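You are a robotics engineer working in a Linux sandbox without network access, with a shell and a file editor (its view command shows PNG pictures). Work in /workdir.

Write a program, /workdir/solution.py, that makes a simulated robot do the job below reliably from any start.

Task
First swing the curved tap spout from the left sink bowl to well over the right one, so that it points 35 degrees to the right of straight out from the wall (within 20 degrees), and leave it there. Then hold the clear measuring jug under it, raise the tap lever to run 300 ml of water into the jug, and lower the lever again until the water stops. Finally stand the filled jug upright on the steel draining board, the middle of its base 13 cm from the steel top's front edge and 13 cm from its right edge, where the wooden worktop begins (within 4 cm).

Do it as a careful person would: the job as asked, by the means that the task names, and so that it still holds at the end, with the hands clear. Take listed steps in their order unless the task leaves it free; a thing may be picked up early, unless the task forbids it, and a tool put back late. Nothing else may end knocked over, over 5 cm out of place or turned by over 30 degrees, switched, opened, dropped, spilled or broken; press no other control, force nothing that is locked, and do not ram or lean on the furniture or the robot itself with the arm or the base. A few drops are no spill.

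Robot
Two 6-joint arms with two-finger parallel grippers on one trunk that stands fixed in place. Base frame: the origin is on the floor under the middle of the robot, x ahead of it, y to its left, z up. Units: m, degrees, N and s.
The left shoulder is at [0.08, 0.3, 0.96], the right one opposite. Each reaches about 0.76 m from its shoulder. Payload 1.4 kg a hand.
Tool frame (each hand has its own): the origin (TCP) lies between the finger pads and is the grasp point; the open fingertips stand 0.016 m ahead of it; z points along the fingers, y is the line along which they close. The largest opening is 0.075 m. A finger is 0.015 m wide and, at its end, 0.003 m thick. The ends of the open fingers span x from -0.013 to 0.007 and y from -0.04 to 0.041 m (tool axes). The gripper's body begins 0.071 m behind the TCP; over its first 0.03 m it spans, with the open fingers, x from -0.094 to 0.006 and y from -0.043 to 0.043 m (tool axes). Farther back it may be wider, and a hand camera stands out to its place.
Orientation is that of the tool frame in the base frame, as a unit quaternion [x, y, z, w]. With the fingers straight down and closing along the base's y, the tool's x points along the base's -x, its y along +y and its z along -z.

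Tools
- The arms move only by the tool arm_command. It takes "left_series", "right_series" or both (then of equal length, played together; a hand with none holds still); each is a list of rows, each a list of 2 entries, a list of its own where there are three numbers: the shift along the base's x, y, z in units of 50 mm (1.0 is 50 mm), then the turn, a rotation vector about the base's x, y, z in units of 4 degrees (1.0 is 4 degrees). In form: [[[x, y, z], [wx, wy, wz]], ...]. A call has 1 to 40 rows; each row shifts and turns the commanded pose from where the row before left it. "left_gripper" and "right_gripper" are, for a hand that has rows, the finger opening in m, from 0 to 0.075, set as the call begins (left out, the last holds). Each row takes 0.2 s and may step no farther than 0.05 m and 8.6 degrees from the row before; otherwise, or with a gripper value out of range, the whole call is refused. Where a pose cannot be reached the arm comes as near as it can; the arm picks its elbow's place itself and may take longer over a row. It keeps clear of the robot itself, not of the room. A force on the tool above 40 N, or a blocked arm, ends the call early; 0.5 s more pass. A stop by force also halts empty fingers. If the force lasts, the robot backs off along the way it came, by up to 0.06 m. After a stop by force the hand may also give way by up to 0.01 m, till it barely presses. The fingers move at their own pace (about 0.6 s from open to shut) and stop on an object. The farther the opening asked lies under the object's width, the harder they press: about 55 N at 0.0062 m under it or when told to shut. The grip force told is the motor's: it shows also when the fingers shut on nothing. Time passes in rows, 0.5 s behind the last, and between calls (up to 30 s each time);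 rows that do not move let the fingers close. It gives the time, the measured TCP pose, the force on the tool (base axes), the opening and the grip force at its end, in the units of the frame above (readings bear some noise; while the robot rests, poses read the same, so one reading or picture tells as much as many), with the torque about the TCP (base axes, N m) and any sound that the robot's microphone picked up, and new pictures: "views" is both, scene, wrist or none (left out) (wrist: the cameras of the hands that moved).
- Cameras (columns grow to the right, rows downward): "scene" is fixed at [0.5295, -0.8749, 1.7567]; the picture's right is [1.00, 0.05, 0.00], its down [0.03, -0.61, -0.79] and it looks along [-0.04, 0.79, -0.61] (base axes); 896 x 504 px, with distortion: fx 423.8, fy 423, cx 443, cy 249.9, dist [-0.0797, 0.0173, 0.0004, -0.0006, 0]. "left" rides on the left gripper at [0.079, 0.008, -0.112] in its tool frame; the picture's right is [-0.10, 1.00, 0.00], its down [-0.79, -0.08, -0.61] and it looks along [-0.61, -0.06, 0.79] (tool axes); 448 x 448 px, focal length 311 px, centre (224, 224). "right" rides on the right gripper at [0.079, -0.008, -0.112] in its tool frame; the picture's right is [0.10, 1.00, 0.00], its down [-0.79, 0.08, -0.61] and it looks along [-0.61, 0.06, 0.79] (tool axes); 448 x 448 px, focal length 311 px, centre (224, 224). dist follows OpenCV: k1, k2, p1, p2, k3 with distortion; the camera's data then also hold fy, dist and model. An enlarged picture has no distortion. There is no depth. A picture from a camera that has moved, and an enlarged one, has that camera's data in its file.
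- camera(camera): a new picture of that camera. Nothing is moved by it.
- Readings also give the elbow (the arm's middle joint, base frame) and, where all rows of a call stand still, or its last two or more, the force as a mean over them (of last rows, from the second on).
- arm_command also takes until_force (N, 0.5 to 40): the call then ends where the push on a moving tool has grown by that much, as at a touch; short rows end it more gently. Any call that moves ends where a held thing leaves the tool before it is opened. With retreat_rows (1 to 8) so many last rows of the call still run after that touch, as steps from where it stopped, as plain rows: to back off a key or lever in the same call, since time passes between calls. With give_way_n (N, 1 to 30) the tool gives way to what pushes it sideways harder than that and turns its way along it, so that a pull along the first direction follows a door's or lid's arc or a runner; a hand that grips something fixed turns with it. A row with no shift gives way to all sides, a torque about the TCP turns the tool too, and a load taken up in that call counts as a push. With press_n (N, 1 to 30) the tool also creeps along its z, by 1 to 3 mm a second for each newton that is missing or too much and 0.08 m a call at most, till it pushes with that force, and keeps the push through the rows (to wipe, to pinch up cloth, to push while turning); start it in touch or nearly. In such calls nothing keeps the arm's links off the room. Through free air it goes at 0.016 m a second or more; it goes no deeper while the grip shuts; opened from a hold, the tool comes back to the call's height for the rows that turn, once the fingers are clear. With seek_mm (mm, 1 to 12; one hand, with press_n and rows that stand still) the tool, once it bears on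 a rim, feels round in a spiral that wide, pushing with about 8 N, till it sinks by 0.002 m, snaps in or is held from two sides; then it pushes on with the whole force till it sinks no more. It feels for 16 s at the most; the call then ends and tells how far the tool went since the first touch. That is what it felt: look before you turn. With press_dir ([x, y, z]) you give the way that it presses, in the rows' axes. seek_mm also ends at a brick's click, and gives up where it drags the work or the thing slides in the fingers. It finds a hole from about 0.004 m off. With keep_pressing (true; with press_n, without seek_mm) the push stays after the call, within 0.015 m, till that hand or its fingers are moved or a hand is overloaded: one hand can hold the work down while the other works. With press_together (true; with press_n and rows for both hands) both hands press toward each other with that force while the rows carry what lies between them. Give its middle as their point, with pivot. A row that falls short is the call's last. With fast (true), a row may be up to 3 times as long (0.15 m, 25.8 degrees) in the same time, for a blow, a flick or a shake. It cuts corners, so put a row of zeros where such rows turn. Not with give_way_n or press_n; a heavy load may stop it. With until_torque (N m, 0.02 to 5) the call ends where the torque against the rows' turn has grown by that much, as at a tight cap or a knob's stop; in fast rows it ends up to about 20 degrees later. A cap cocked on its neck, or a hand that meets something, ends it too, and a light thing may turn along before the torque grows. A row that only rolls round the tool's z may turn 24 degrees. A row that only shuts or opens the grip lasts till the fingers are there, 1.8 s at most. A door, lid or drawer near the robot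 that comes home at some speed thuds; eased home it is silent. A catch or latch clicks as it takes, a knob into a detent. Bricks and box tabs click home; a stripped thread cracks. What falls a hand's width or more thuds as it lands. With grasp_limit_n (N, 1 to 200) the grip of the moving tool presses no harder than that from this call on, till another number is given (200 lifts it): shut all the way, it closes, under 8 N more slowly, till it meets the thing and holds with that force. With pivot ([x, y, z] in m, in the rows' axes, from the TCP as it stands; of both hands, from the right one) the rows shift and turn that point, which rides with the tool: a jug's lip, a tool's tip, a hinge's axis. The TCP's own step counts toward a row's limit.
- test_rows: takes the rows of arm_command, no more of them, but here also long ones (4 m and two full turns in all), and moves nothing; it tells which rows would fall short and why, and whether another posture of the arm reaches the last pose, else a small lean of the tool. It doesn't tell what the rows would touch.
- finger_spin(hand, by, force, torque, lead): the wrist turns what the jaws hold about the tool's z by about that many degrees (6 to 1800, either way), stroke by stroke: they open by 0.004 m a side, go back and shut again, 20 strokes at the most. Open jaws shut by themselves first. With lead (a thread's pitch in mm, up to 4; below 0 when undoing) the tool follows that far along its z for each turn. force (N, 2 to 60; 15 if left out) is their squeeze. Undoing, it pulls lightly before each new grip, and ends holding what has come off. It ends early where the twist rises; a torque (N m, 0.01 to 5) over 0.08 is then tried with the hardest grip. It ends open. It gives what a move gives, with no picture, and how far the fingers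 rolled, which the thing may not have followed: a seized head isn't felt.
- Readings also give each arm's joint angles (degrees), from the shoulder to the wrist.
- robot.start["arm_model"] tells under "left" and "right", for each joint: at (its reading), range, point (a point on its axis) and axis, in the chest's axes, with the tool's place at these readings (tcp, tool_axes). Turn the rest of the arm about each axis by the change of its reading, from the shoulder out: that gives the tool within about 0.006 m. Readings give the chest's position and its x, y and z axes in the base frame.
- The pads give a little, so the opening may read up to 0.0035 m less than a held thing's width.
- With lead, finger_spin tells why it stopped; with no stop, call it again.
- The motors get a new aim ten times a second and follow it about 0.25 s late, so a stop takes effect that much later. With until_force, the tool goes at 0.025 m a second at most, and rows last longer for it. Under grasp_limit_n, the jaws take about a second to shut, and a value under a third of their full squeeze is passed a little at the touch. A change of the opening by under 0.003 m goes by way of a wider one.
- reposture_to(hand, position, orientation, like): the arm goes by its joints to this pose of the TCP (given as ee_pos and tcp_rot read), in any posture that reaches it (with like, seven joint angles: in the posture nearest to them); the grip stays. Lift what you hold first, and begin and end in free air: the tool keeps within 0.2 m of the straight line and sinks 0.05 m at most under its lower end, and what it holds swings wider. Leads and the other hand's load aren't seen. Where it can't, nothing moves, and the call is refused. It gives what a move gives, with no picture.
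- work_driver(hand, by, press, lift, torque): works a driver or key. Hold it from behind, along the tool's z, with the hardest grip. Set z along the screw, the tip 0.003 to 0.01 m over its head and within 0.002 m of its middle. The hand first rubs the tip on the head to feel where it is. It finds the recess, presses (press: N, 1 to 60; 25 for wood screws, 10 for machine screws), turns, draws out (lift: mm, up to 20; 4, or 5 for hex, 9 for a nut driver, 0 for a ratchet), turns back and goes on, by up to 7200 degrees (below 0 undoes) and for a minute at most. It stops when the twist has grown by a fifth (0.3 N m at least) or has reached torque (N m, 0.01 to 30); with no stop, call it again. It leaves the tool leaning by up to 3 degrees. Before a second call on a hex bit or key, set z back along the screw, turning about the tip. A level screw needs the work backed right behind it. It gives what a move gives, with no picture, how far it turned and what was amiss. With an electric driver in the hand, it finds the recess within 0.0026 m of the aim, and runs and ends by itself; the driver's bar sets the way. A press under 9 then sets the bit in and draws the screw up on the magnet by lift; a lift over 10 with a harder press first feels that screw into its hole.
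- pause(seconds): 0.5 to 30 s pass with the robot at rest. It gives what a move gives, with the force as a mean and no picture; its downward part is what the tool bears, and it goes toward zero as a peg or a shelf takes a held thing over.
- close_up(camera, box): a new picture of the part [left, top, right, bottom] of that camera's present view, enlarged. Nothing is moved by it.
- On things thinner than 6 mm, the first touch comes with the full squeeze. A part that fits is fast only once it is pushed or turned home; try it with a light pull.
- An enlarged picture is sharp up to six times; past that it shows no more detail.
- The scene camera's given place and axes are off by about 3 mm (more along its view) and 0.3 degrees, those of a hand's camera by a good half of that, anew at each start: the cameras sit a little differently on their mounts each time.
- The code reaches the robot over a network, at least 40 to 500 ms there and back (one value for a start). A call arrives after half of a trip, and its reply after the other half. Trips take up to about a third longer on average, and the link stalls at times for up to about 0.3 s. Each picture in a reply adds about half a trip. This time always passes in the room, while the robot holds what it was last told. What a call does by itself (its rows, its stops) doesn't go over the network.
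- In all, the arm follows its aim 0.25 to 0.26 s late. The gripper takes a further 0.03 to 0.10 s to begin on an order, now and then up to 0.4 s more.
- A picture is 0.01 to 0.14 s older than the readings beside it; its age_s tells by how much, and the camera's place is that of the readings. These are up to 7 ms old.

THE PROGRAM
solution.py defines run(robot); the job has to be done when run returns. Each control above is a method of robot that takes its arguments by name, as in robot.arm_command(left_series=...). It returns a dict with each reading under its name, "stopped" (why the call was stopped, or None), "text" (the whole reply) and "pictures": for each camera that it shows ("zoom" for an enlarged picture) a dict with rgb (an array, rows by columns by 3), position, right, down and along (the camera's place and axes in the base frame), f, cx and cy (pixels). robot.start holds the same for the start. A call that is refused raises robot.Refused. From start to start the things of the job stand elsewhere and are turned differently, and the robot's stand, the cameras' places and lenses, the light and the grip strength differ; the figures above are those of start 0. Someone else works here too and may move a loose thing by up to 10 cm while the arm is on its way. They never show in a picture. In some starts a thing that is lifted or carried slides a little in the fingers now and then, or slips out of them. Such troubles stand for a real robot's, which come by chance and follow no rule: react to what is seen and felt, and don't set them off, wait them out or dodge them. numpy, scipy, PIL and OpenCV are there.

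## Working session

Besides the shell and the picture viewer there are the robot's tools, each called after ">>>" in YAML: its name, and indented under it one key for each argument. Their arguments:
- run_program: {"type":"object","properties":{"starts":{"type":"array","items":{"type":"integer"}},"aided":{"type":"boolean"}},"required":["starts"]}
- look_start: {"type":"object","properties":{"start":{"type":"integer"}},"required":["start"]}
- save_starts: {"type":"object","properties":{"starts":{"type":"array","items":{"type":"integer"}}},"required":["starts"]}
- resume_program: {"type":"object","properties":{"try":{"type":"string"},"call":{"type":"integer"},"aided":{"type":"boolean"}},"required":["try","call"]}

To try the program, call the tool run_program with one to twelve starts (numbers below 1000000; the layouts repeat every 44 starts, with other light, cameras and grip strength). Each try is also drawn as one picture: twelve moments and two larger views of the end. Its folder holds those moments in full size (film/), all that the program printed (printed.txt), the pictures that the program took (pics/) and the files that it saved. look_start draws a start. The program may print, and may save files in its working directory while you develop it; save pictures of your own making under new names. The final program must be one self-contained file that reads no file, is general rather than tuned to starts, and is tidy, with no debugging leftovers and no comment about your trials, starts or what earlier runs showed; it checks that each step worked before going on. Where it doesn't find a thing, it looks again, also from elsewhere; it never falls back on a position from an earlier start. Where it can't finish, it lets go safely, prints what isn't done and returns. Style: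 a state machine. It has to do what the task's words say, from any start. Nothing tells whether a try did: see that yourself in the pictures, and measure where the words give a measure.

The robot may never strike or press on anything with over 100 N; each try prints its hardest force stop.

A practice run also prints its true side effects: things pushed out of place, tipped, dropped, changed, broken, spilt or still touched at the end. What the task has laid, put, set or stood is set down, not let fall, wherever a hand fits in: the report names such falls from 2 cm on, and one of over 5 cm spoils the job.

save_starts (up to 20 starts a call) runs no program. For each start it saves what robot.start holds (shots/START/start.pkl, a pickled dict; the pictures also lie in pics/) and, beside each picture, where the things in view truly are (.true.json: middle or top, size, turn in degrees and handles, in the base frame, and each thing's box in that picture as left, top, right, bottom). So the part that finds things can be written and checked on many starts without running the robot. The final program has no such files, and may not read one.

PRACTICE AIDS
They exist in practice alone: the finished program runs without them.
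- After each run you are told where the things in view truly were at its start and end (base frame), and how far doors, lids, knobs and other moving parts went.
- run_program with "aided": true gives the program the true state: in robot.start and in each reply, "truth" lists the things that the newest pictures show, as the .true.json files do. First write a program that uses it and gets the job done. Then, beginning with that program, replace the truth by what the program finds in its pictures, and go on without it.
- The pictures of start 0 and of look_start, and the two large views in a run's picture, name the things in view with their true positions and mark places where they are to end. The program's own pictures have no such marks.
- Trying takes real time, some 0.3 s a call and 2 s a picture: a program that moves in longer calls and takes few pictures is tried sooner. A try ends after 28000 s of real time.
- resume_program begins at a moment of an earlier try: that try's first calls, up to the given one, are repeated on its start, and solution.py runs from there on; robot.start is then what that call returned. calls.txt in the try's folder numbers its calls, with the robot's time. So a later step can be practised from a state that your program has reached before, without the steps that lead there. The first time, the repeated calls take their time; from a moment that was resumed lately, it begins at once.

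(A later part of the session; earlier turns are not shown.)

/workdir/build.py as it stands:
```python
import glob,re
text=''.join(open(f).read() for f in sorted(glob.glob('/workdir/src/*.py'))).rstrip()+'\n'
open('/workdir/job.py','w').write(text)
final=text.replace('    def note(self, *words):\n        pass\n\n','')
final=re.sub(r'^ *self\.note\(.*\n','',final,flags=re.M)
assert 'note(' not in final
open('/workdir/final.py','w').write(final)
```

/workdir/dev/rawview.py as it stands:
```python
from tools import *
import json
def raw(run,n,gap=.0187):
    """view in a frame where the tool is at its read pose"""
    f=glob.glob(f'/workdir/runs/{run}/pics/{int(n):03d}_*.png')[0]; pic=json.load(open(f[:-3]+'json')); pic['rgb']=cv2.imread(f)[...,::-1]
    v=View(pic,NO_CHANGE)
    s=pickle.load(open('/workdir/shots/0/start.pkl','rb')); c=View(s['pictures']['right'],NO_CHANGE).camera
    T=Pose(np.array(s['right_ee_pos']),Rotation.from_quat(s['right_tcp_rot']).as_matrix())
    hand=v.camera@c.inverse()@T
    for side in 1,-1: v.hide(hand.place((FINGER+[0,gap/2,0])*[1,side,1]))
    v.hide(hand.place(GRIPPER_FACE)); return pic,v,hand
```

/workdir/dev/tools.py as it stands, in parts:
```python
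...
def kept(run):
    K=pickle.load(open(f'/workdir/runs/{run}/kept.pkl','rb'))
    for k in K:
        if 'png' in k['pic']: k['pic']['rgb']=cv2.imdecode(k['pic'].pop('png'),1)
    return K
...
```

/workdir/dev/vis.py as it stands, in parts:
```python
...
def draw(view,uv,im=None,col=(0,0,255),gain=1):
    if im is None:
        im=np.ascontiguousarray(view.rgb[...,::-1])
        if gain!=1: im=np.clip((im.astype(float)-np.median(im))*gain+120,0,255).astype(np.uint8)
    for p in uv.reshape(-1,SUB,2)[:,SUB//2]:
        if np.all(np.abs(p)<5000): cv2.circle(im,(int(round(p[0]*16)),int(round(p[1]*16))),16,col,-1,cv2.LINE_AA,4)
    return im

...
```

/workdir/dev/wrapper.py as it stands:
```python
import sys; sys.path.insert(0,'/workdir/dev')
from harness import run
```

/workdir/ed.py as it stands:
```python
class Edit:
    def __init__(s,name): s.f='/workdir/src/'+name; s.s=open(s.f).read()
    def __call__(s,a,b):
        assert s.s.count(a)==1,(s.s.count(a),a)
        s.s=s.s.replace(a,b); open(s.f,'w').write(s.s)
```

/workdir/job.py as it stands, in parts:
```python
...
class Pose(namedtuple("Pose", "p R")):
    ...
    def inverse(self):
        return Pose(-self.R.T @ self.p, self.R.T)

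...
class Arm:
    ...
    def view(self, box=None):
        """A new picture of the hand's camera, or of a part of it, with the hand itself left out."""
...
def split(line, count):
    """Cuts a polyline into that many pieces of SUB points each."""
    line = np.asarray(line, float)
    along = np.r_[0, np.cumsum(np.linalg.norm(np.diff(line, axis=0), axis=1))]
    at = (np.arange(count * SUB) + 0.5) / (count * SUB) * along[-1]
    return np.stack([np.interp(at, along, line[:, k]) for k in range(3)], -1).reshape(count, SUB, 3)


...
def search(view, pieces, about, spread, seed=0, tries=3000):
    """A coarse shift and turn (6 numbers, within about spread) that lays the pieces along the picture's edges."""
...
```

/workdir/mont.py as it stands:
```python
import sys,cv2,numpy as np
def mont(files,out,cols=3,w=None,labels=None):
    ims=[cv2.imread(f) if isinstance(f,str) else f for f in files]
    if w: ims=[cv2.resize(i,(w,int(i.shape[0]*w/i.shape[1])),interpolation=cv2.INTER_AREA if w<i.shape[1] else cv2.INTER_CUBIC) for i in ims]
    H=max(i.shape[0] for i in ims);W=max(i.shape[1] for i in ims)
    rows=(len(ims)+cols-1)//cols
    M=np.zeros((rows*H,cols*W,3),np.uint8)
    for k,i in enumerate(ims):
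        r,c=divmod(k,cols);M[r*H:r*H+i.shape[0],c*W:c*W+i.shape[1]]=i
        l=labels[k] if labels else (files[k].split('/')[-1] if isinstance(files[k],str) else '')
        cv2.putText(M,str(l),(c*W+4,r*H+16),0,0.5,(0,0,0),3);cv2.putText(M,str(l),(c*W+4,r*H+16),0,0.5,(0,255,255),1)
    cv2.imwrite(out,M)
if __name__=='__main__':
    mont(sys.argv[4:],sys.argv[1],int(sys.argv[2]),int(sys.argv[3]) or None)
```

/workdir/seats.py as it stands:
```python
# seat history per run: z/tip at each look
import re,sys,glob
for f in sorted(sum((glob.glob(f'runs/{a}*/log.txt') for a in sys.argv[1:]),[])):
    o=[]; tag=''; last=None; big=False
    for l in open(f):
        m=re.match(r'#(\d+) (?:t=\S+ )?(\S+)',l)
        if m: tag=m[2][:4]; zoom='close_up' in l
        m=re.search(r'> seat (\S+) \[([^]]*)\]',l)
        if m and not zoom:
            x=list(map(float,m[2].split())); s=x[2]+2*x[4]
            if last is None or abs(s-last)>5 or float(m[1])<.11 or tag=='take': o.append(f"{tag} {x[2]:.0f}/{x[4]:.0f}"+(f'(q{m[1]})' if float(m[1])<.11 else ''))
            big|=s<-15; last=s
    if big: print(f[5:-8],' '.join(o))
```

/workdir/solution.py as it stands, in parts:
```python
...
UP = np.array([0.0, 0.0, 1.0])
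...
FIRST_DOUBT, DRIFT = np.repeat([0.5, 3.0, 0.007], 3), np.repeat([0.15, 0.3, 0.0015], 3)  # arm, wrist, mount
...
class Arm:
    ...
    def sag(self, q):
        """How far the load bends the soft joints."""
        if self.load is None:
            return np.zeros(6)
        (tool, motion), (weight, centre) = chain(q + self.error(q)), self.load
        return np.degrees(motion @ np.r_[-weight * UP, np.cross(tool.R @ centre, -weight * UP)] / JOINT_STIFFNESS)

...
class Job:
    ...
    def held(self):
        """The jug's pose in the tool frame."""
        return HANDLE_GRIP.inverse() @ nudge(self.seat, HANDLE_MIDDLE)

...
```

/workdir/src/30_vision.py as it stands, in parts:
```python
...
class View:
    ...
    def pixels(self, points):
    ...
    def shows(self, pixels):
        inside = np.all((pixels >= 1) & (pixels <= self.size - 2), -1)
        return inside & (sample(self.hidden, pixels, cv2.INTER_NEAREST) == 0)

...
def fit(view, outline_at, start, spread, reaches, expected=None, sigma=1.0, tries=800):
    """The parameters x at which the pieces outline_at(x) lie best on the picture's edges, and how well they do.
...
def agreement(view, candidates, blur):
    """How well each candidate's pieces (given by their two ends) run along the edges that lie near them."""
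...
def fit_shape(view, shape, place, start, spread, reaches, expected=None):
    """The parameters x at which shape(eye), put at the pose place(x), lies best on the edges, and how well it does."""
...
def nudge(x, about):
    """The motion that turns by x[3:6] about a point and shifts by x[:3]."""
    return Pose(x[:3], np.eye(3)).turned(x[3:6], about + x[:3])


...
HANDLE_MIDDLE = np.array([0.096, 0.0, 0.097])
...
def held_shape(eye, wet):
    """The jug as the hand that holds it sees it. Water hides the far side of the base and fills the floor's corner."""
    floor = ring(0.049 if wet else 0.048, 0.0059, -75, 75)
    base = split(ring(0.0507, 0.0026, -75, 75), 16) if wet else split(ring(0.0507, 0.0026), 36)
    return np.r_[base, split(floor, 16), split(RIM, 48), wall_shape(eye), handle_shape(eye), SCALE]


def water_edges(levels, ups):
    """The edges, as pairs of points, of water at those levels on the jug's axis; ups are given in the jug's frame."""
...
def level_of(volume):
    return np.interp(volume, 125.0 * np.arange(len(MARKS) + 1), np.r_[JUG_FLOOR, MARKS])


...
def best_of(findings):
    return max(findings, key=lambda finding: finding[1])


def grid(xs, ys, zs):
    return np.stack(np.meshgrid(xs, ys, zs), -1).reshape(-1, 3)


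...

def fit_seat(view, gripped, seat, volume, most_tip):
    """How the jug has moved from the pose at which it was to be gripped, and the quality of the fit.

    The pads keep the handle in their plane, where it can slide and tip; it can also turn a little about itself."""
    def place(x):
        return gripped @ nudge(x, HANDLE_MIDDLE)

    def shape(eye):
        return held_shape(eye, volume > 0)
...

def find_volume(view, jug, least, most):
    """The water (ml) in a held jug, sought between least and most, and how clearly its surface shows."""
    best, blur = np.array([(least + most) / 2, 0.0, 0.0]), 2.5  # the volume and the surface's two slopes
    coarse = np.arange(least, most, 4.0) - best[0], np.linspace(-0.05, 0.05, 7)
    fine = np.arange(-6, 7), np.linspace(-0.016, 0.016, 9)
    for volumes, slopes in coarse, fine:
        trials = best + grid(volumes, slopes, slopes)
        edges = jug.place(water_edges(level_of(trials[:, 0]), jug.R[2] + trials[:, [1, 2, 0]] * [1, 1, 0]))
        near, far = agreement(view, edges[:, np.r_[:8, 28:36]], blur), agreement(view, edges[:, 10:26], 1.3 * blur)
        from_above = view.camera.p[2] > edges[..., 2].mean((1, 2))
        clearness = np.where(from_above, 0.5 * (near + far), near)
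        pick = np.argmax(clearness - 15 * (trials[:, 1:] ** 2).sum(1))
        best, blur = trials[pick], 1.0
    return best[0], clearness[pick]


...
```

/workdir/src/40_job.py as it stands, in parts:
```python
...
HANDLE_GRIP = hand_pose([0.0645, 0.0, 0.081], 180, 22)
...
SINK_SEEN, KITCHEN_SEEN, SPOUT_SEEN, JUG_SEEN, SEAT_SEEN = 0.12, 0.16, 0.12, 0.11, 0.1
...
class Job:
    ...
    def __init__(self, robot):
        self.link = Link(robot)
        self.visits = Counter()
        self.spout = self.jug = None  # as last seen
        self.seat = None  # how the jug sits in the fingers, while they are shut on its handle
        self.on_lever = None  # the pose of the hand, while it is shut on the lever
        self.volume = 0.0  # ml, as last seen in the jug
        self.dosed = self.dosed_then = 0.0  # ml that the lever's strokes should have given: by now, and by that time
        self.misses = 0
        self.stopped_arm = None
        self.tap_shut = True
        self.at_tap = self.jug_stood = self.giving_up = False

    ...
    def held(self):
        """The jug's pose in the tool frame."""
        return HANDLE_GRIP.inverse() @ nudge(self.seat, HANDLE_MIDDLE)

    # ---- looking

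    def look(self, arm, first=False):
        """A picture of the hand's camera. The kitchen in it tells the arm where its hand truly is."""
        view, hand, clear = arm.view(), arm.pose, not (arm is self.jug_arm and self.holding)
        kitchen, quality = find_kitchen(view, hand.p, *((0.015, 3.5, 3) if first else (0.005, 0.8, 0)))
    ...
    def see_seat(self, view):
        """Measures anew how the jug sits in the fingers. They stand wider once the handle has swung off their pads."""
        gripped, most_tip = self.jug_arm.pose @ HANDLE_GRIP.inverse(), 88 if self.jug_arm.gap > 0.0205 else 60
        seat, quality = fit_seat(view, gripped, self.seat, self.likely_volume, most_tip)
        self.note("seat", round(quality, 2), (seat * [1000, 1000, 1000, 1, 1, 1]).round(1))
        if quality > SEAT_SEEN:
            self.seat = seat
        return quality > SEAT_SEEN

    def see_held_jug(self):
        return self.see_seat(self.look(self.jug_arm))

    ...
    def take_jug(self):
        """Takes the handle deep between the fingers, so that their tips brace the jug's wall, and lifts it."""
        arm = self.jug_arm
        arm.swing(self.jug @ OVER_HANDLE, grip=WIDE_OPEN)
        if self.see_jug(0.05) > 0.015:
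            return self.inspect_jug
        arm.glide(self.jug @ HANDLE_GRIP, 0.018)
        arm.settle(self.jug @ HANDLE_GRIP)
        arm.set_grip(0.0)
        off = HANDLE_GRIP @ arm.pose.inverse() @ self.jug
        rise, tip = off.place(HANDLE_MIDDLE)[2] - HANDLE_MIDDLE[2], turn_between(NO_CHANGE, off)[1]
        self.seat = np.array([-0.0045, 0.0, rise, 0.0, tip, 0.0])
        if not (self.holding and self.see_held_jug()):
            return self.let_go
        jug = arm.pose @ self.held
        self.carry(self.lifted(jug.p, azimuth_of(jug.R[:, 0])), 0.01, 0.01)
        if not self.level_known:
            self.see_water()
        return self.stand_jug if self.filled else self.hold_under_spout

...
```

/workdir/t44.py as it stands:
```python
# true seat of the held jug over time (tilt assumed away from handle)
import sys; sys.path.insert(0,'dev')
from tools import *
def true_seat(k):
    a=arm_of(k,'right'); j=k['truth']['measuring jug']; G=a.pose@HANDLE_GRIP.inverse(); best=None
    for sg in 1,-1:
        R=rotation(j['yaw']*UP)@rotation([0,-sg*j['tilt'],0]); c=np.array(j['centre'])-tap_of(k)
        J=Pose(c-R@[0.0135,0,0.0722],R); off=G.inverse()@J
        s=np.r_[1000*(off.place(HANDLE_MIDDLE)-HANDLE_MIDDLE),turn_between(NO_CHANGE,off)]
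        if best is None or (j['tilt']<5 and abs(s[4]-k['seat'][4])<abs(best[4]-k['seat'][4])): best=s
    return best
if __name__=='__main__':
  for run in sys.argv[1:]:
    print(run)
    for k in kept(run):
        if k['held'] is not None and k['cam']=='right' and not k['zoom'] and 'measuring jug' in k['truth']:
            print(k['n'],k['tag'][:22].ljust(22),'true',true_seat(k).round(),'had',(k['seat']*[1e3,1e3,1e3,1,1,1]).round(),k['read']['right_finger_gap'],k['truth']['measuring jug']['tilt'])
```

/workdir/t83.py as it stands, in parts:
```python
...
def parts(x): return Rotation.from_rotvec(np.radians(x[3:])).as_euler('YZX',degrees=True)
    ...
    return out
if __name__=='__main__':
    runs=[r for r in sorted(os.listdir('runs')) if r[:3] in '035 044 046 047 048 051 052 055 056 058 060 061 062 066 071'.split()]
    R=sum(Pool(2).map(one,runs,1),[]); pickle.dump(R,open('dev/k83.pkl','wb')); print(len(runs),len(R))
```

```bash
cd /workdir && cat > t84.py <<'E'
from t83 import *
R=pickle.load(open('dev/k83.pkl','rb')); last=None
for d in R:
    dx=(d['x']-d['first'])*S; p=parts(d['x'])
    if p[0]<-14 or dx[2]<-12 or abs(p[1])>5.5 or d['q']<.1:
        if d['run']!=last: print(); print(d['run'].replace('start',''),end=': ')
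        last=d['run']; print(f"[{d['n']} v{d['vol']} q{d['q']:.2f} {dx[0]:.0f}/{dx[2]:.0f} t{p[0]:.0f} w{p[1]:.0f}]",end='')
E
python3 t84.py
```

```text
044_49: [112 v300 q0.17 -7/5 t-16 w-0][113 v300 q0.17 -7/1 t-14 w0][116 v300 q0.22 -2/1 t-16 w-0][143 v300 q0.18 -0/-16 t-8 w-2][183 v300 q0.17 -2/-12 t-11 w-2][211 v300 q0.23 0/-16 t-9 w-1]
047_223: [61 v0 q0.15 -8/-4 t-14 w-3][65 v0 q0.11 -9/5 t-22 w-3][96 v300 q0.12 -3/-8 t-18 w-3][100 v300 q0.21 -2/-4 t-21 w-1]
048_228: [40 v0 q0.17 -4/-3 t-20 w-9][44 v0 q0.14 -5/1 t-22 w-8][76 v300 q0.15 -3/-3 t-20 w-8][79 v300 q0.23 -2/-3 t-20 w-7]
051_243: [109 v300 q0.19 -6/-1 t-17 w-0]
052_254: [59 v0 q0.20 -4/-10 t-15 w-4][60 v0 q0.18 -4/-13 t-11 w-3][63 v0 q0.22 -3/-7 t-55 w1][68 v0 q0.27 3/-8 t-56 w1][69 v0 q0.27 3/-8 t-56 w1][71 v0 q0.23 -2/-10 t-50 w2][76 v0 q0.20 -4/-6 t-54 w2][77 v0 q0.20 -4/-7 t-54 w2][80 v0 q0.24 1/-12 t-50 w1]
052_256: [83 v0 q0.17 -4/-6 t-16 w-4][84 v0 q0.18 -4/-6 t-16 w-4][87 v0 q0.25 -4/-6 t-16 w-4][150 v300 q0.16 -5/1 t-17 w-1][153 v300 q0.24 -3/1 t-16 w-1]
055_252: [79 v0 q0.14 -4/-8 t-39 w-1][80 v0 q0.14 -5/-8 t-39 w-1][84 v0 q0.22 -2/-9 t-40 w-0][89 v0 q0.25 -2/-9 t-40 w-0][90 v0 q0.25 -2/-9 t-40 w-0][92 v0 q0.24 -6/-12 t-31 w1]
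055_256: [82 v0 q0.16 -1/-7 t-34 w-3][83 v0 q0.16 -0/-7 t-34 w-3][86 v0 q0.23 -1/-8 t-34 w-4]
056_254: [56 v0 q0.25 -1/-13 t-11 w-1][57 v0 q0.25 -1/-13 t-11 w-2]
056_256: [79 v0 q0.23 -4/-10 t-22 w-0][80 v0 q0.23 -4/-10 t-22 w-0][83 v0 q0.28 -3/-10 t-22 w-0][108 v0 q0.16 -9/-4 t-4 w-13][109 v0 q0.16 -9/-6 t-3 w-13][112 v0 q0.26 1/-1 t-45 w-0][113 v0 q0.27 1/-1 t-45 w-0][115 v0 q0.27 -0/-2 t-45 w-0][182 v300 q0.23 -3/-0 t-14 w-0]
058_260: [60 v0 q0.16 -11/-22 t-12 w-5][61 v0 q0.16 -11/-21 t-12 w-5][64 v0 q0.24 -1/-5 t-36 w-0][65 v0 q0.24 -1/-5 t-36 w-0][67 v0 q0.24 -1/-5 t-36 w-0][88 v0 q0.24 -1/-6 t-25 w-1][89 v0 q0.25 -1/-5 t-25 w-1][92 v0 q0.26 -1/-6 t-25 w-0]
058_266: [40 v0 q0.25 0/-7 t-24 w-1][41 v0 q0.24 -0/-7 t-24 w-1][44 v0 q0.22 2/-13 t-34 w-2][45 v0 q0.22 2/-13 t-34 w-2][47 v0 q0.22 -2/-15 t-34 w-1]
060_218: [77 v0 q0.19 -1/-11 t-21 w-2][78 v0 q0.18 -0/-11 t-22 w-2][81 v0 q0.23 -0/-11 t-21 w-2]
061_272: [41 v0 q0.12 -9/6 t-8 w-9][42 v0 q0.12 -6/-7 t-7 w-9][45 v0 q0.21 -1/-8 t-35 w-4][46 v0 q0.20 -2/-7 t-35 w-3][49 v0 q0.23 -1/-8 t-35 w-3]
062_289: [81 v0 q0.23 1/-7 t-29 w0][82 v0 q0.23 1/-7 t-29 w0][85 v0 q0.28 11/-9 t-85 w-1]
066_289: [74 v0 q0.23 -4/-4 t-32 w-0][75 v0 q0.22 -4/-4 t-32 w-0][78 v0 q0.27 -3/-4 t-32 w-0]
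071_301: [79 v0 q0.13 -6/-14 t-44 w10][80 v0 q0.13 -4/-14 t-44 w9][83 v0 q0.26 -8/-11 t-46 w9]
```

```bash
cd /workdir && cat > t85.py <<'E'
import sys; sys.path.insert(0,'dev')
from tools import *
import re
D=[]
for f in sorted(sum((glob.glob(f'runs/{a}*/log.txt') for a in '044 045 053 054 056 057 060 066'.split()),[])):
    first=None; vol=0
    for l in open(f):
        m=re.match(r'#(\d+) (?:t=\S+ )?(\S+)',l)
        if m: tag=m[2]
        m=re.search(r' r at=.*gap=(\S+)',l)
        if m: gap=1000*float(m[1])
        m=re.search(r'> dosed (\S+) (\S+)',l)
        if m: vol=float(m[1])*float(m[2])
        m=re.search(r'> seat (\S+) \[([^]]*)\]',l)
        if m and float(m[1])>.13 and 'see_water' not in tag:
            x=np.array(list(map(float,m[2].split())))
            if tag.startswith('take_jug'): first=x,gap
            elif first and not tag.startswith('stand') or first and moved: D.append([*(x-first[0])[[2,4,5]],vol,gap-first[1]])
        if ' r at=' in l: moved=True
        if ' l at=' in l: moved=False
D=np.array(D); c=np.linalg.lstsq(D[:,[0,1,3]],D[:,4],rcond=None)[0]; r=D[:,4]-D[:,[0,1,3]]@c; print(len(D),c,r.std(),r.min(),r.max())
for d,e in sorted(zip(D.tolist(),r),key=lambda t:t[0][4]):
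    if d[4]>.75 or d[1]<-12 or abs(e)>.4: print(np.round(d,1),round(e,1))
E
python3 t85.py | uniq | head -50
```

```text
213 [-0.05318913 -0.03669754  0.00046764] 0.16544028518640078 -0.5333591883034953 0.5475537446903779
[ -0.5  -1.9  -0.1 291.6  -0.2] -0.4
[  4.6 -17.5  -0.4 290.4   0. ] -0.5
[  1.3 -14.    0.2   0.    0.1] -0.3
[  1.2 -14.    0.3   0.    0.1] -0.3
[ -0.6 -13.7   0.6   0.    0.1] -0.4
[  1.2 -15.7   0.1   0.    0.3] -0.2
[  1.3 -15.6   0.1   0.    0.3] -0.2
[  0.9 -15.4   0.3   0.    0.3] -0.2
[ -0.5  -0.2  -0.1 297.    0.6] 0.4
[  1.1  -0.6   0.1 294.8   0.6] 0.5
[-1.4  0.6 -0.3  0.   0.6] 0.5
[ -0.7   0.6  -0.1 293.2   0.6] 0.4
[ -0.3   0.1   0.3 300.    0.6] 0.4
[  2.2 -18.9  -0.5 290.4   0.7] -0.0
[  0.5 -15.    0.1 296.1   0.7] 0.0
[  0.7 -14.8   0.5 296.1   0.7] 0.1
[ -0.2  -4.6   0.  298.5   0.8] 0.5
[  0.  -15.    0.5 296.8   0.9] 0.2
[ -0.5 -16.7  -0.1  80.    0.9] 0.2
[  0.2 -21.   -0.5 294.7   0.9] 0.0
[  0.3 -21.2  -0.2 294.7   0.9] 0.0
[ -0.1 -24.3  -0.4  86.    1. ] 0.1
[-12.7 -12.1  -1.3   0.    1.1] -0.0
[-12.3 -12.3  -1.1   0.    1.1] -0.0
[-11.8 -12.8  -1.    0.    1.1] 0.0
[ -1.2 -26.7   0.1 294.8   1.1] -0.1
[-10.2 -14.7   0.   86.    1.2] 0.1
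[ -9.8 -23.1  -0.1   0.    1.2] -0.2
[ -9.4 -23.2  -0.2   0.    1.2] -0.2
[ -9.4 -23.5   0.1   0.    1.2] -0.2
[ -0.5 -38.3  -0.4   0.    1.4] -0.0
[ -0.3 -37.8  -0.4   0.    1.4] -0.0
[  3.4 -29.5  -1.4 292.6   1.4] 0.4
[  2.9 -29.4  -0.9 292.6   1.4] 0.3
[ -0.8 -37.2  -0.9   0.    1.4] -0.0
[ -8.3 -23.3  -1.2   0.    1.4] 0.1
[ -9.9 -22.1  -1.2   0.    1.4] 0.1
[ -3.6 -32.9  -0.5   0.    1.5] 0.1
[ -3.6 -32.9  -0.4   0.    1.5] 0.1
[ -0.2 -35.5  -3.5   0.    1.5] 0.2
[ -3.8 -32.8  -0.3   0.    1.6] 0.2
[-18.3  -9.9  -1.2 303.2   1.7] 0.2
[ -1.3 -46.3   0.4   0.    1.8] 0.0
[ -2.2 -45.8   0.3   0.    1.8] 0.0
[ -2.3 -46.    0.4   0.    1.8] -0.0
```

```bash
cd /workdir && cp -r src dev/src_071 && python3 - <<'E'
from ed import Edit
rep=Edit('30_vision.py')
s=open('src/30_vision.py').read()
a=s.index('def fit_seat('); b=s.index('def find_volume(')
rep(s[a:b],'''def fit_seat(view, gripped, first, last, volume, unfelt):
    """How the jug has moved from the pose at which it was to be gripped, and the quality of the fit.

    From its first seat the handle can slide and tip in the pads' plane, and twist the more the farther it has tipped.
    Only seats x for which unfelt(x) is below 1 are likely."""
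    def place(x):
        return gripped @ nudge(x, HANDLE_MIDDLE)

    def shape(eye):
        return held_shape(eye, volume > 0)

    def fit_near(start, handicap):
        spread = np.array([0.0015, 0.0005, 0.002, 0.4, 1.2, 1.5])
        x, quality = fit_shape(view, shape, place, start, spread, (14, 5), start * [1, 0, 1, 0.8, 1, 0.8])
        return x, quality - handicap - 0.1 * max(unfelt(x) - 0.6, 0)

    slides, outlines = [], []
    for tip, twist in product(np.arange(4, -88, -1.5), range(-12, 13, 3)):
        depth = np.interp(tip, [-85, -40, -15, 0], [0.008, -0.003, -0.003, 0])
        tipped = first + [depth, 0, 0, np.radians(tip) * twist / 2, tip, twist]
        shifts = grid((-0.002, 0, 0.002), 0, np.arange(-0.027, 0.007, 0.0015))
        shifts = shifts[unfelt(tipped + np.c_[shifts, 0 * shifts]) < 1]
        if len(shifts) and abs(twist) < 4.5 - 0.25 * tip:
            jug = place(tipped)
            outline = shape(jug.inverse().place(view.camera.p))[:, [0, -1]]
            if volume:
                outline = np.r_[outline, water_edges(level_of([volume]), jug.R[2:])[0]]
            slides += [*tipped + np.c_[shifts, 0 * shifts]]
            outlines += [*np.float32(jug.place(outline) + (shifts @ gripped.R.T)[:, None, None])]
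    slides, score = np.array(slides), agreement(view, np.array(outlines), 0.007 * view.focal[0])
    fits = [fit_near(last, 0.0)]
    for _ in range(12):
        start = slides[np.argmax(score)]
        score[(np.abs(slides - start) < [1, 1, 0.004, 9, 4, 7]).all(1)] = -1
        fits.append(fit_near(start, 0.01))
    return best_of(fits)


''')
rep=Edit('40_job.py')
rep('''        """Measures anew how the jug sits in the fingers. They stand wider once the handle has swung off their pads."""
        gripped, most_tip = self.jug_arm.pose @ HANDLE_GRIP.inverse(), 88 if self.jug_arm.gap > 0.0205 else 60
        seat, quality = fit_seat(view, gripped, self.seat, self.likely_volume, most_tip)
''','''        """Measures anew how the jug sits in the fingers. Tells whether that was seen clearly."""
        gripped = self.jug_arm.pose @ HANDLE_GRIP.inverse()
        seat, quality = fit_seat(view, gripped, self.first_seat, self.seat, self.likely_volume, self.unfelt)
''')
rep('''        if quality > SEAT_SEEN:
            self.seat = seat
''','''        if quality > SEAT_SEEN or self.unfelt(self.seat) > 1:
            self.seat = seat
''')
rep('''        return HANDLE_GRIP.inverse() @ nudge(self.seat, HANDLE_MIDDLE)
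''','''        return HANDLE_GRIP.inverse() @ nudge(self.seat, HANDLE_MIDDLE)

    def unfelt(self, seat):
        """The fingers open as the handle slides and tips off their pads: how far (mm) they are from suiting a seat."""
        opened = np.clip(1000 * (self.jug_arm.gap - self.first_gap), 0, 3.3)
        return np.abs((self.first_seat - seat) @ [0, 0, 53, 0, 0.037, 0] - opened)
''')
rep('''        self.seat = None  # how the jug sits in the fingers, while they are shut on its handle
''','''        self.seat = None  # how the jug sits in the fingers, while they are shut on its handle
        self.first_seat = self.first_gap = None  # as they were when the fingers had just shut
''')
rep('''        self.seat = np.array([-0.0045, 0.0, rise, 0.0, tip, 0.0])
        if not (self.holding and self.see_held_jug()):
            return self.let_go
        jug = arm.pose @ self.held
''','''        self.seat = self.first_seat = np.array([-0.0045, 0.0, rise, 0.0, tip, 0.0])
        self.first_gap = arm.gap
        if not (self.holding and self.see_held_jug()):
            return self.let_go
        self.first_seat, jug = self.seat, arm.pose @ self.held
''')
E
python3 build.py; cat > t86.py <<'E'
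from t83 import *
import time
R=pickle.load(open('dev/k83.pkl','rb')); I={(d['run'].replace('start',''),d['n']):d for d in R}
for r,ns,to in ('058_260',(60,61),64),('061_272',(41,42),45),('056_256',(108,109),112):
    for n in ns: I[r,n]['x']=I[r,to]['x']+([0,0,0,0,8,0] if r=='056_256' else 0)
for a,b in pairwise(R):
    if a['run']==b['run'] and b['first'] is a['first']: b['prev']=a['x']
def test(a):
    d,noise=a; pic,v,hand=raw(d['run'],d['n']); g=hand@HANDLE_GRIP.inverse(); W=[0,0,53,0,.037,0]
    opened=np.clip((d['first']-d['x'])@W+noise,0,3.3); t=time.process_time()
    return *fit_seat(v,g,d['first'],d['prev'],d['vol'],lambda x:np.abs((d['first']-x)@W-opened)),time.process_time()-t
if __name__=='__main__':
    rs=np.random.default_rng(0); big=lambda d:(d['first']-d['x'])@[0,0,53,0,.037,0]>.5
    T=[(d,n) for d in R if big(d) for n in(-.5,0,.4)] if sys.argv[1]=='big' else [(d,rs.choice([0,.2,.5])) for d in R if not big(d)]
    if sys.argv[1]=='big': T=[({**d,'prev':d['first']},n) for d,n in T]
    O=Pool(2).map(test,T,4); bad=0; f=lambda d,x:f"{(x-d['first'])[2]*1e3:.0f}/{x[4]:.0f}/{x[5]:.0f}"
    for (d,n),(x,q,t) in zip(T,O):
        e=(x-d['x'])*S
        if abs(e[4])>7 or abs(e[2]+2*e[4])>9 or q<.1: bad+=1; print(d['run'].replace('start',''),d['n'],f"v{d['vol']} {n:+.1f} label {d['q']:.2f}",f(d,d['x']),f'got {q:.2f}',f(d,x))
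    print(bad,'of',len(T),'time',np.percentile([o[2] for o in O],[50,100]))
E
time python3 t86.py big
```

```text
047_223 65 v0 +0.0 label 0.11 5/-22/-3 got 0.09 -7/-18/-4
047_223 65 v0 +0.4 label 0.11 5/-22/-3 got 0.09 -7/-18/-4
048_228 76 v300 -0.5 label 0.15 -3/-20/-8 got 0.09 -3/-16/-7
048_228 76 v300 +0.0 label 0.15 -3/-20/-8 got 0.10 -15/-15/-7
048_228 76 v300 +0.4 label 0.15 -3/-20/-8 got 0.10 -15/-15/-7
071_301 79 v0 +0.0 label 0.13 -14/-44/9 got 0.14 2/-86/-6
071_301 79 v0 +0.4 label 0.13 -14/-44/9 got 0.15 2/-86/-6
7 of 294 time [1.45239307 1.85534617]
real	3m34.821s
user	6m54.626s
sys	0m5.335s
```

```bash
cd /workdir && python3 - <<'E'
from ed import Edit
rep=Edit('30_vision.py')
rep('''        fits.append(fit_near(start, 0.01))
''','''        fits.append(fit_near(start, 0.01 if start[4] > -60 else 0.05))  # far tipped, little of the jug is in view
''')
E
python3 build.py; time python3 t86.py small
```

```text
044_44 53 v0 +0.5 label 0.16 0/2/0 got 0.20 3/-15/-3
044_44 56 v0 +0.2 label 0.19 1/2/-1 got 0.18 0/-13/-2
2 of 821 time [1.02697469 1.41959865]
real	7m16.261s
user	14m16.418s
sys	0m4.068s
```

```bash
cd /workdir && python3 t44.py 044_start44 | head -8; cp dev/wrapper.py solution.py
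```

```text
044_start44
42 take_jug/see_held_jug/ true [ 1. -3.  1.  0. -0. -1.] had [-4.  0.  0.  0. -0.  0.] 0.0181 0
44 hold_under_spout/see_h true [ 2. -1. -1.  1. -0. -1.] had [-2. -0. -4.  0.  2.  1.] 0.0181 2
46 hold_under_spout/see_h true [ 1. -2. -9. -0.  3. -0.] had [-2. -1. -5.  0.  2.  0.] 0.0181 2
49 hold_under_spout/see_h true [-2. -4. -7.  0.  2. -0.] had [-2.  1. -4.  0.  1.  2.] 0.0181 1
62 fill/see_water/view    true [-3. -3. -2. -0.  0. -0.] had [-2. -0. -4. -0.  2.  1.] 0.0182 2
66 fill/see_water/view    true [-3. -3. -2. -0. -1. -0.] had [-2. -0. -3.  0.  1.  1.] 0.0183 5
70 fill/see_water/view    true [-3. -3. -2. -0. -2. -0.] had [-2.  0. -4. -0.  0.  1.] 0.0184 7
```

>>> run_program:
  starts: [301,260,272,266]
  aided: true

```text
start 301: the program ran to its end; ended at 247 s after 105 calls; force stops 0; side effects: none; picture: runs/074_start301/film.png
truly, at the start (base frame, m): tap spout middle [0.753, 0.264, 1.173], turned to -45.0 degrees (shut 35.0, open -45.0); measuring jug middle [0.488, -0.213, 0.969], turned -38.0 degrees; steel draining board top [0.515, -0.27, 0.897], turned -90.0 degrees; power button middle [0.331, -0.463, 0.79], slid to -0.0 (shut 0.0, open 0.002); tumbler middle [0.52, -0.71, 0.946], turned -90.0 degrees
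truly, at the end (base frame, m): tap spout middle [0.747, 0.199, 1.173], turned to 33.6 degrees (shut 35.0, open -45.0); measuring jug middle [0.421, -0.313, 0.969], turned 155.0 degrees; steel draining board top [0.515, -0.27, 0.897], turned -90.0 degrees; tap lever middle [0.791, 0.287, 1.007], turned to -0.0 degrees (shut 0.0, open 32.0)
truly, parts that move: tap spout turns from 35 (shut) to -45 (open) degrees: -45 at the start, -45 to 33.6 on the way, 33.6 at the end; power button slides from 0 (shut) to 2 (open) mm: -0 at the start, -0 to -0 on the way, -0 at the end; tap lever turns from 0 (shut) to 32 (open) degrees: 0 at the start, 0 to 18.9 on the way, -0 at the end; tap mixer knob turns from 0 (shut) to 60 (open) degrees: 0 at the start, -0.7 to 0.1 on the way, -0.6 at the end
Done. Water seen in the jug: 304 ml.

start 260: the program ran to its end; ended at 227 s after 94 calls; force stops 0; side effects: none; picture: runs/074_start260/film.png
truly, at the start (base frame, m): tap spout middle [0.753, 0.114, 1.173], turned to -45.0 degrees (shut 35.0, open -45.0); measuring jug middle [0.585, -0.328, 0.969], turned 90.0 degrees; steel draining board top [0.515, -0.42, 0.897], turned -90.0 degrees; power button middle [0.331, -0.614, 0.79], slid to -0.0 (shut 0.0, open 0.002)
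truly, at the end (base frame, m): tap spout middle [0.747, 0.048, 1.173], turned to 34.7 degrees (shut 35.0, open -45.0); measuring jug middle [0.422, -0.457, 0.969], turned 133.0 degrees; steel draining board top [0.515, -0.42, 0.897], turned -90.0 degrees
truly, parts that move: tap spout turns from 35 (shut) to -45 (open) degrees: -45 at the start, -45 to 34.7 on the way, 34.7 at the end; power button slides from 0 (shut) to 2 (open) mm: -0 at the start, -0 to -0 on the way, -0 at the end; tap lever turns from 0 (shut) to 32 (open) degrees: 0 at the start, 0 to 18.5 on the way, -0 at the end; tap mixer knob turns from 0 (shut) to 60 (open) degrees: 0 at the start, -1.3 to 0 on the way, -1.1 at the end
Done. Water seen in the jug: 300 ml.

start 272: the program ran to its end; ended at 180 s after 77 calls; force stops 0; side effects: none; picture: runs/074_start272/film.png
truly, at the start (base frame, m): tap spout middle [0.753, 0.164, 1.173], turned to -45.0 degrees (shut 35.0, open -45.0); measuring jug middle [0.478, -0.263, 0.969], turned 174.0 degrees; steel draining board top [0.515, -0.37, 0.897], turned -90.0 degrees; power button middle [0.331, -0.564, 0.79], slid to -0.0 (shut 0.0, open 0.002)
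truly, at the end (base frame, m): tap spout middle [0.747, 0.099, 1.173], turned to 33.8 degrees (shut 35.0, open -45.0); measuring jug middle [0.424, -0.412, 0.969], turned 140.0 degrees; steel draining board top [0.515, -0.37, 0.897], turned -90.0 degrees
truly, parts that move: tap spout turns from 35 (shut) to -45 (open) degrees: -45 at the start, -45 to 33.8 on the way, 33.8 at the end; power button slides from 0 (shut) to 2 (open) mm: -0 at the start, -0 to -0 on the way, -0 at the end; tap lever turns from 0 (shut) to 32 (open) degrees: 0 at the start, 0 to 18.3 on the way, -0 at the end; tap mixer knob turns from 0 (shut) to 60 (open) degrees: 0 at the start, -1.5 to 0 on the way, -1.5 at the end
Done. Water seen in the jug: 296 ml.

start 266: the program ran to its end; ended at 212 s after 80 calls; force stops 0; side effects: none; picture: runs/074_start266/film.png
truly, at the start (base frame, m): tap spout middle [0.753, 0.114, 1.173], turned to -45.0 degrees (shut 35.0, open -45.0); measuring jug middle [0.528, -0.5, 0.969], turned 136.0 degrees; steel draining board top [0.515, -0.42, 0.897], turned -90.0 degrees; power button middle [0.331, -0.614, 0.79], slid to -0.0 (shut 0.0, open 0.002)
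truly, at the end (base frame, m): tap spout middle [0.747, 0.049, 1.173], turned to 34.0 degrees (shut 35.0, open -45.0); measuring jug middle [0.424, -0.456, 0.969], turned 134.0 degrees
truly, parts that move: tap spout turns from 35 (shut) to -45 (open) degrees: -45 at the start, -45 to 34 on the way, 34 at the end; power button slides from 0 (shut) to 2 (open) mm: -0 at the start, -0 to -0 on the way, -0 at the end; tap lever turns from 0 (shut) to 32 (open) degrees: 0 at the start, 0 to 18.7 on the way, -0 at the end; tap mixer knob turns from 0 (shut) to 60 (open) degrees: 0 at the start, -1.4 to 0.1 on the way, -1.1 at the end
Done. Water seen in the jug: 300 ml.
```

```bash
cd /workdir && python3 seats.py 074; grep -c "take_jug/see_held" runs/074*/log.txt; cat > t87.py <<'E'
from t86 import *
ims=[]
for n in 51,53,56,59:
    if ('044_44',n) not in I: continue
    d=I['044_44',n]; x,q,_=test((d,.2)); pic,v,hand=raw(d['run'],n); g=hand@HANDLE_GRIP.inverse(); print(n,round(q,2),(x*S).round(),round(d['q'],2),(d['x']*S).round(),(d['first']*S).round())
    ims+=[draw(pic,outline(v,lambda e:held_shape(e,False),g@nudge(y,HANDLE_MIDDLE)),gain=2.2)[:330] for y in (d['x'],x)]
cv2.imwrite('v/a.png',np.hstack(ims[:4]))
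print([(k[1],round(d['q'],2),(d['x']*S).round()[[0,2,4]]) for k,d in I.items() if k[0]=='044_44'])
E
python3 t87.py
```

```text
074_start260 take -2/1 fill -2/-5 stan -2/-14
runs/074_start260/log.txt:1
runs/074_start266/log.txt:1
runs/074_start272/log.txt:1
runs/074_start301/log.txt:1
53 0.2 [ -4.  -0.  -1.   1. -15.  -3.] 0.16 [-4. -1. -4.  0.  2.  0.] [-4. -1. -4.  0.  2.  0.]
56 0.18 [ -3.  -0.  -4.   1. -13.  -2.] 0.19 [-4. -2. -3. -0.  2. -1.] [-4. -1. -4.  0.  2.  0.]
59 0.21 [-3.  1. -4.  0.  2.  1.] 0.2 [-2. -1. -3.  0.  1. -0.] [-4. -1. -4.  0.  2.  0.]
[(53, np.float64(0.16), array([-4., -4.,  2.])), (56, np.float64(0.19), array([-4., -3.,  2.])), (59, np.float64(0.2), array([-2., -3.,  1.])), (63, np.float64(0.21), array([-3., -4.,  2.])), (106, np.float64(0.25), array([-4., -2., -2.])), (109, np.float64(0.2), array([-1., -2., -2.]))]
```

View /workdir/v/a.png

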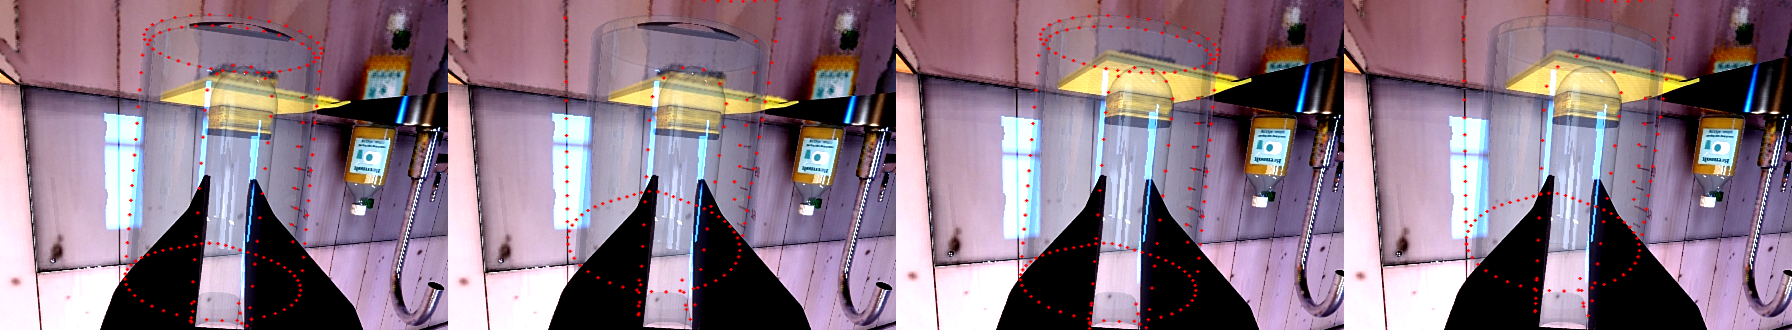

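```bash
cd /workdir && python3 - <<'E'
from ed import Edit
rep=Edit('30_vision.py')
s=open('src/30_vision.py').read()
a=s.index('    def shape(eye):\n        return held_shape'); b=s.index('def find_volume(')
rep(s[a:b],'''    def shape(eye):
        return held_shape(eye, volume > 0)

    def outline_at(x):
        jug = place(x)
        outline = shape(jug.inverse().place(view.camera.p))[:, [0, -1]]
        return jug.place(np.r_[outline, water_edges(level_of([volume]), jug.R[2:])[0]] if volume else outline)

    def fit_near(start, handicap):
        spread = np.array([0.0015, 0.0005, 0.002, 0.4, 1.2, 1.5])
        x, quality = fit_shape(view, shape, place, start, spread, (14, 5), start * [1, 0, 1, 0.8, 1, 0.8])
        return x, quality - handicap - 0.1 * max(unfelt(x) - 0.6, 0)

    slides, outlines = [], []
    for tip, twist in product(np.arange(4, -88, -1.5), range(-12, 13, 3)):
        depth = np.interp(tip, [-85, -40, -15, 0], [0.008, -0.003, -0.003, 0])
        tipped = first + [depth, 0, 0, np.radians(tip) * twist / 2, tip, twist]
        shifts = grid((-0.002, 0, 0.002), 0, np.arange(-0.027, 0.007, 0.0015))
        shifts = shifts[unfelt(tipped + np.c_[shifts, 0 * shifts]) < 1]
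        if len(shifts) and abs(twist) < 4.5 - 0.25 * tip:
            slides += [*tipped + np.c_[shifts, 0 * shifts]]
            outlines += [*np.float32(outline_at(tipped) + (shifts @ gripped.R.T)[:, None, None])]
    slides, score = np.array(slides), agreement(view, np.array(outlines), 0.007 * view.focal[0])
    fits = [fit_near(last, 0.0)]
    for _ in range(12):
        start = slides[np.argmax(score)]
        score[(np.abs(slides - start) < [1, 1, 0.004, 9, 4, 7]).all(1)] = -1
        fits.append(fit_near(start, 0.01))
    evidence = [quality * view.shows(view.pixels(outline_at(x))).sum() ** 0.5 for x, quality in fits]
    return fits[np.argmax(evidence)]


''')
E
python3 build.py; python3 t87.py | head -3; time python3 t86.py big
```

```text
53 0.16 [-4. -1. -4.  0.  2.  0.] 0.16 [-4. -1. -4.  0.  2.  0.] [-4. -1. -4.  0.  2.  0.]
56 0.18 [-4. -1. -3.  0.  2.  0.] 0.19 [-4. -2. -3. -0.  2. -1.] [-4. -1. -4.  0.  2.  0.]
59 0.21 [-3.  1. -4.  0.  2.  1.] 0.2 [-2. -1. -3.  0.  1. -0.] [-4. -1. -4.  0.  2.  0.]
047_223 65 v0 +0.0 label 0.11 5/-22/-3 got 0.09 -7/-18/-4
047_223 65 v0 +0.4 label 0.11 5/-22/-3 got 0.09 -7/-18/-4
048_228 76 v300 -0.5 label 0.15 -3/-20/-8 got 0.09 -3/-16/-7
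048_228 76 v300 +0.0 label 0.15 -3/-20/-8 got 0.10 -15/-15/-7
048_228 76 v300 +0.4 label 0.15 -3/-20/-8 got 0.10 -15/-15/-7
071_301 79 v0 +0.0 label 0.13 -14/-44/9 got 0.14 2/-86/-6
071_301 79 v0 +0.4 label 0.13 -14/-44/9 got 0.15 2/-86/-6
7 of 294 time [1.43834382 1.81515007]
real	3m31.069s
user	6m50.435s
sys	0m4.610s
```

```bash
cd /workdir && cat > t88.py <<'E'
from t86 import *
import job
old=job.fit_shape
def spy(view,shape,place,start,*a):
    x,q=old(view,shape,place,start,*a); j=place(x); n=view.shows(view.pixels(j.place(shape(j.inverse().place(view.camera.p)))))[:,2].sum()
    L.append((round(q*(n/120)**.5,3),round(q,2),n,(start*S).round()[[0,2,4,5]],(x*S).round()[[0,2,4,5]])); return x,q
job.fit_shape=spy
for key,n in (('071_301',79),-.5),(('071_301',79),0),(('071_301',80),0),(('048_228',76),0):
    L=[]; d=I[key]; test(({**d,'prev':d['first']},n)); print(key,n,(d['first']*S).round(),(d['x']*S).round())
    for l in sorted(L,key=lambda l:-l[0])[:4]: print('   ',*l)
E
python3 t88.py
```

```text
('071_301', 79) -0.5 [-8.  1.  5.  1.  1.  1.] [-14.  -0.  -9.  -4. -44.   9.]
    0.1 0.12 80 [-12. -10. -43.  10.] [-13.  -9. -44.   9.]
    0.068 0.08 81 [-11. -10. -48.  13.] [-12. -14. -47.   9.]
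    0.065 0.08 80 [ -9. -16. -42.  10.] [ -6. -14. -42.  10.]
    0.06 0.07 80 [ -9. -16. -46.  10.] [ -9. -17. -48.  10.]
('071_301', 79) 0 [-8.  1.  5.  1.  1.  1.] [-14.  -0.  -9.  -4. -44.   9.]
    0.113 0.16 58 [ -0.   6. -87.  -8.] [ -0.   7. -86.  -6.]
    0.1 0.12 80 [-12. -10. -43.  10.] [-13.  -9. -44.   9.]
    0.065 0.08 80 [ -9. -16. -42.  10.] [ -6. -14. -42.  10.]
    0.06 0.07 80 [ -9. -16. -46.  10.] [ -9. -17. -48.  10.]
('071_301', 80) 0 [-8.  1.  5.  1.  1.  1.] [-12.  -0. -10.  -4. -44.   9.]
    0.1 0.12 80 [-12. -10. -43.  10.] [-13.  -9. -44.   9.]
    0.07 0.1 56 [ -2.   2. -87.  -8.] [  0.   3. -87.  -5.]
    0.065 0.08 80 [ -9. -16. -42.  10.] [ -7. -14. -43.  10.]
    0.062 0.08 81 [ -9. -16. -46.  10.] [ -9. -17. -47.  10.]
('048_228', 76) 0 [-9.  1. -3. -0.  3. -1.] [-12.   1.  -5.   2. -20.  -8.]
    0.085 0.11 74 [-14. -16. -16.  -7.] [-15. -17. -15.  -7.]
    0.084 0.1 77 [-14. -22. -13.  -7.] [-15. -20. -14.  -8.]
    0.075 0.1 70 [-14.  -4. -14.  -7.] [-16.  -6. -16.  -7.]
    0.075 0.09 75 [-13. -28.  -8.  -7.] [-14. -29. -11.  -7.]
```

```bash
cd /workdir && grep -m1 -A3 "take_jug/set_grip" runs/074_start301/log.txt | cut -c1-160; cat > dev/resume301.py <<'E'
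# practice only: goes on from a resumed moment with the arms' calibration of another run on the same start
from harness import *
import harness
class Resumed(Job):
    def place_hands(s):
        run='074_start301' if s.link.readings['right_ee_pos'][1]>-.1 else '066_start289'
        k=[k for k in pickle.load(open(f'/workdir/runs/{run}/kept.pkl','rb')) if k['tag'].startswith('hold_under')][0]
        for a in s.tap_arm,s.jug_arm: a.mount,a.offsets=k['arms'][a.side]; a.doubt=np.diag((3*DRIFT)**2)
        s.spout=34.; s.seat=k['seat'].copy(); s.first_seat=k['seat']; s.first_gap=k['read']['right_finger_gap'] if '301' in run else .0181; a=s.jug_arm; s.jug=k['jug']
        a.load=s.weight,s.held.place(0.05*UP); a.told=a.read_joints-a.sag(a.read_joints)*(1 if '301' in run else .5)
        return s.hold_under_spout
def run(robot): harness.run(robot,Resumed)
E
sed 's/from harness/from resume301/' dev/wrapper.py > solution.py
```

```text
#54 t=120.3 take_jug/set_grip r at=[-0.382 -0.484  0.979] err=[ 0 -1  1] dq=[-0.3 -0.   0.1 -0.1] F=[-1.3, 0.9, 0.7] gap=0.0183  
#55 take_jug/see_held_jug/look/view camera TRUE jug [-0.32  -0.441] yaw -142.0 tilt 0 foot 0.897 spout 33.6 lever 0.0 mixer knob 0.0
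     > look right 0.2 [ 3. -0. -1.] [ 0.1  0.2 -0.1]
     > seat 0.16 [-7.7  0.   0.1  0.3  1.  -0.9]
```

>>> resume_program:
  try: "071_start301"
  call: 59
  aided: true

```text
start 301: the program ran to its end; ended at 318 s after 73 calls; force stops 0; side effects: none; picture: runs/075_start301/film.png
truly, at the start (base frame, m): tap spout middle [0.753, 0.264, 1.173], turned to -45.0 degrees (shut 35.0, open -45.0); measuring jug middle [0.488, -0.213, 0.969], turned -38.0 degrees; steel draining board top [0.515, -0.27, 0.897], turned -90.0 degrees; power button middle [0.331, -0.463, 0.79], slid to -0.0 (shut 0.0, open 0.002); tumbler middle [0.52, -0.71, 0.946], turned -90.0 degrees
truly, at the end (base frame, m): tap spout middle [0.747, 0.199, 1.173], turned to 33.3 degrees (shut 35.0, open -45.0); measuring jug middle [0.415, -0.312, 0.969], turned 155.0 degrees; steel draining board top [0.515, -0.27, 0.897], turned -90.0 degrees; tap lever middle [0.791, 0.287, 1.007], turned to -0.0 degrees (shut 0.0, open 32.0)
truly, parts that move: tap spout turns from 35 (shut) to -45 (open) degrees: -45 at the start, -45 to 33.3 on the way, 33.3 at the end; power button slides from 0 (shut) to 2 (open) mm: -0 at the start, -0 to -0 on the way, -0 at the end; tap lever turns from 0 (shut) to 32 (open) degrees: 0 at the start, 0 to 18.7 on the way, -0 at the end; tap mixer knob turns from 0 (shut) to 60 (open) degrees: 0 at the start, -1.1 to 0.1 on the way, -1.1 at the end
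Done. Water seen in the jug: 303 ml.
```

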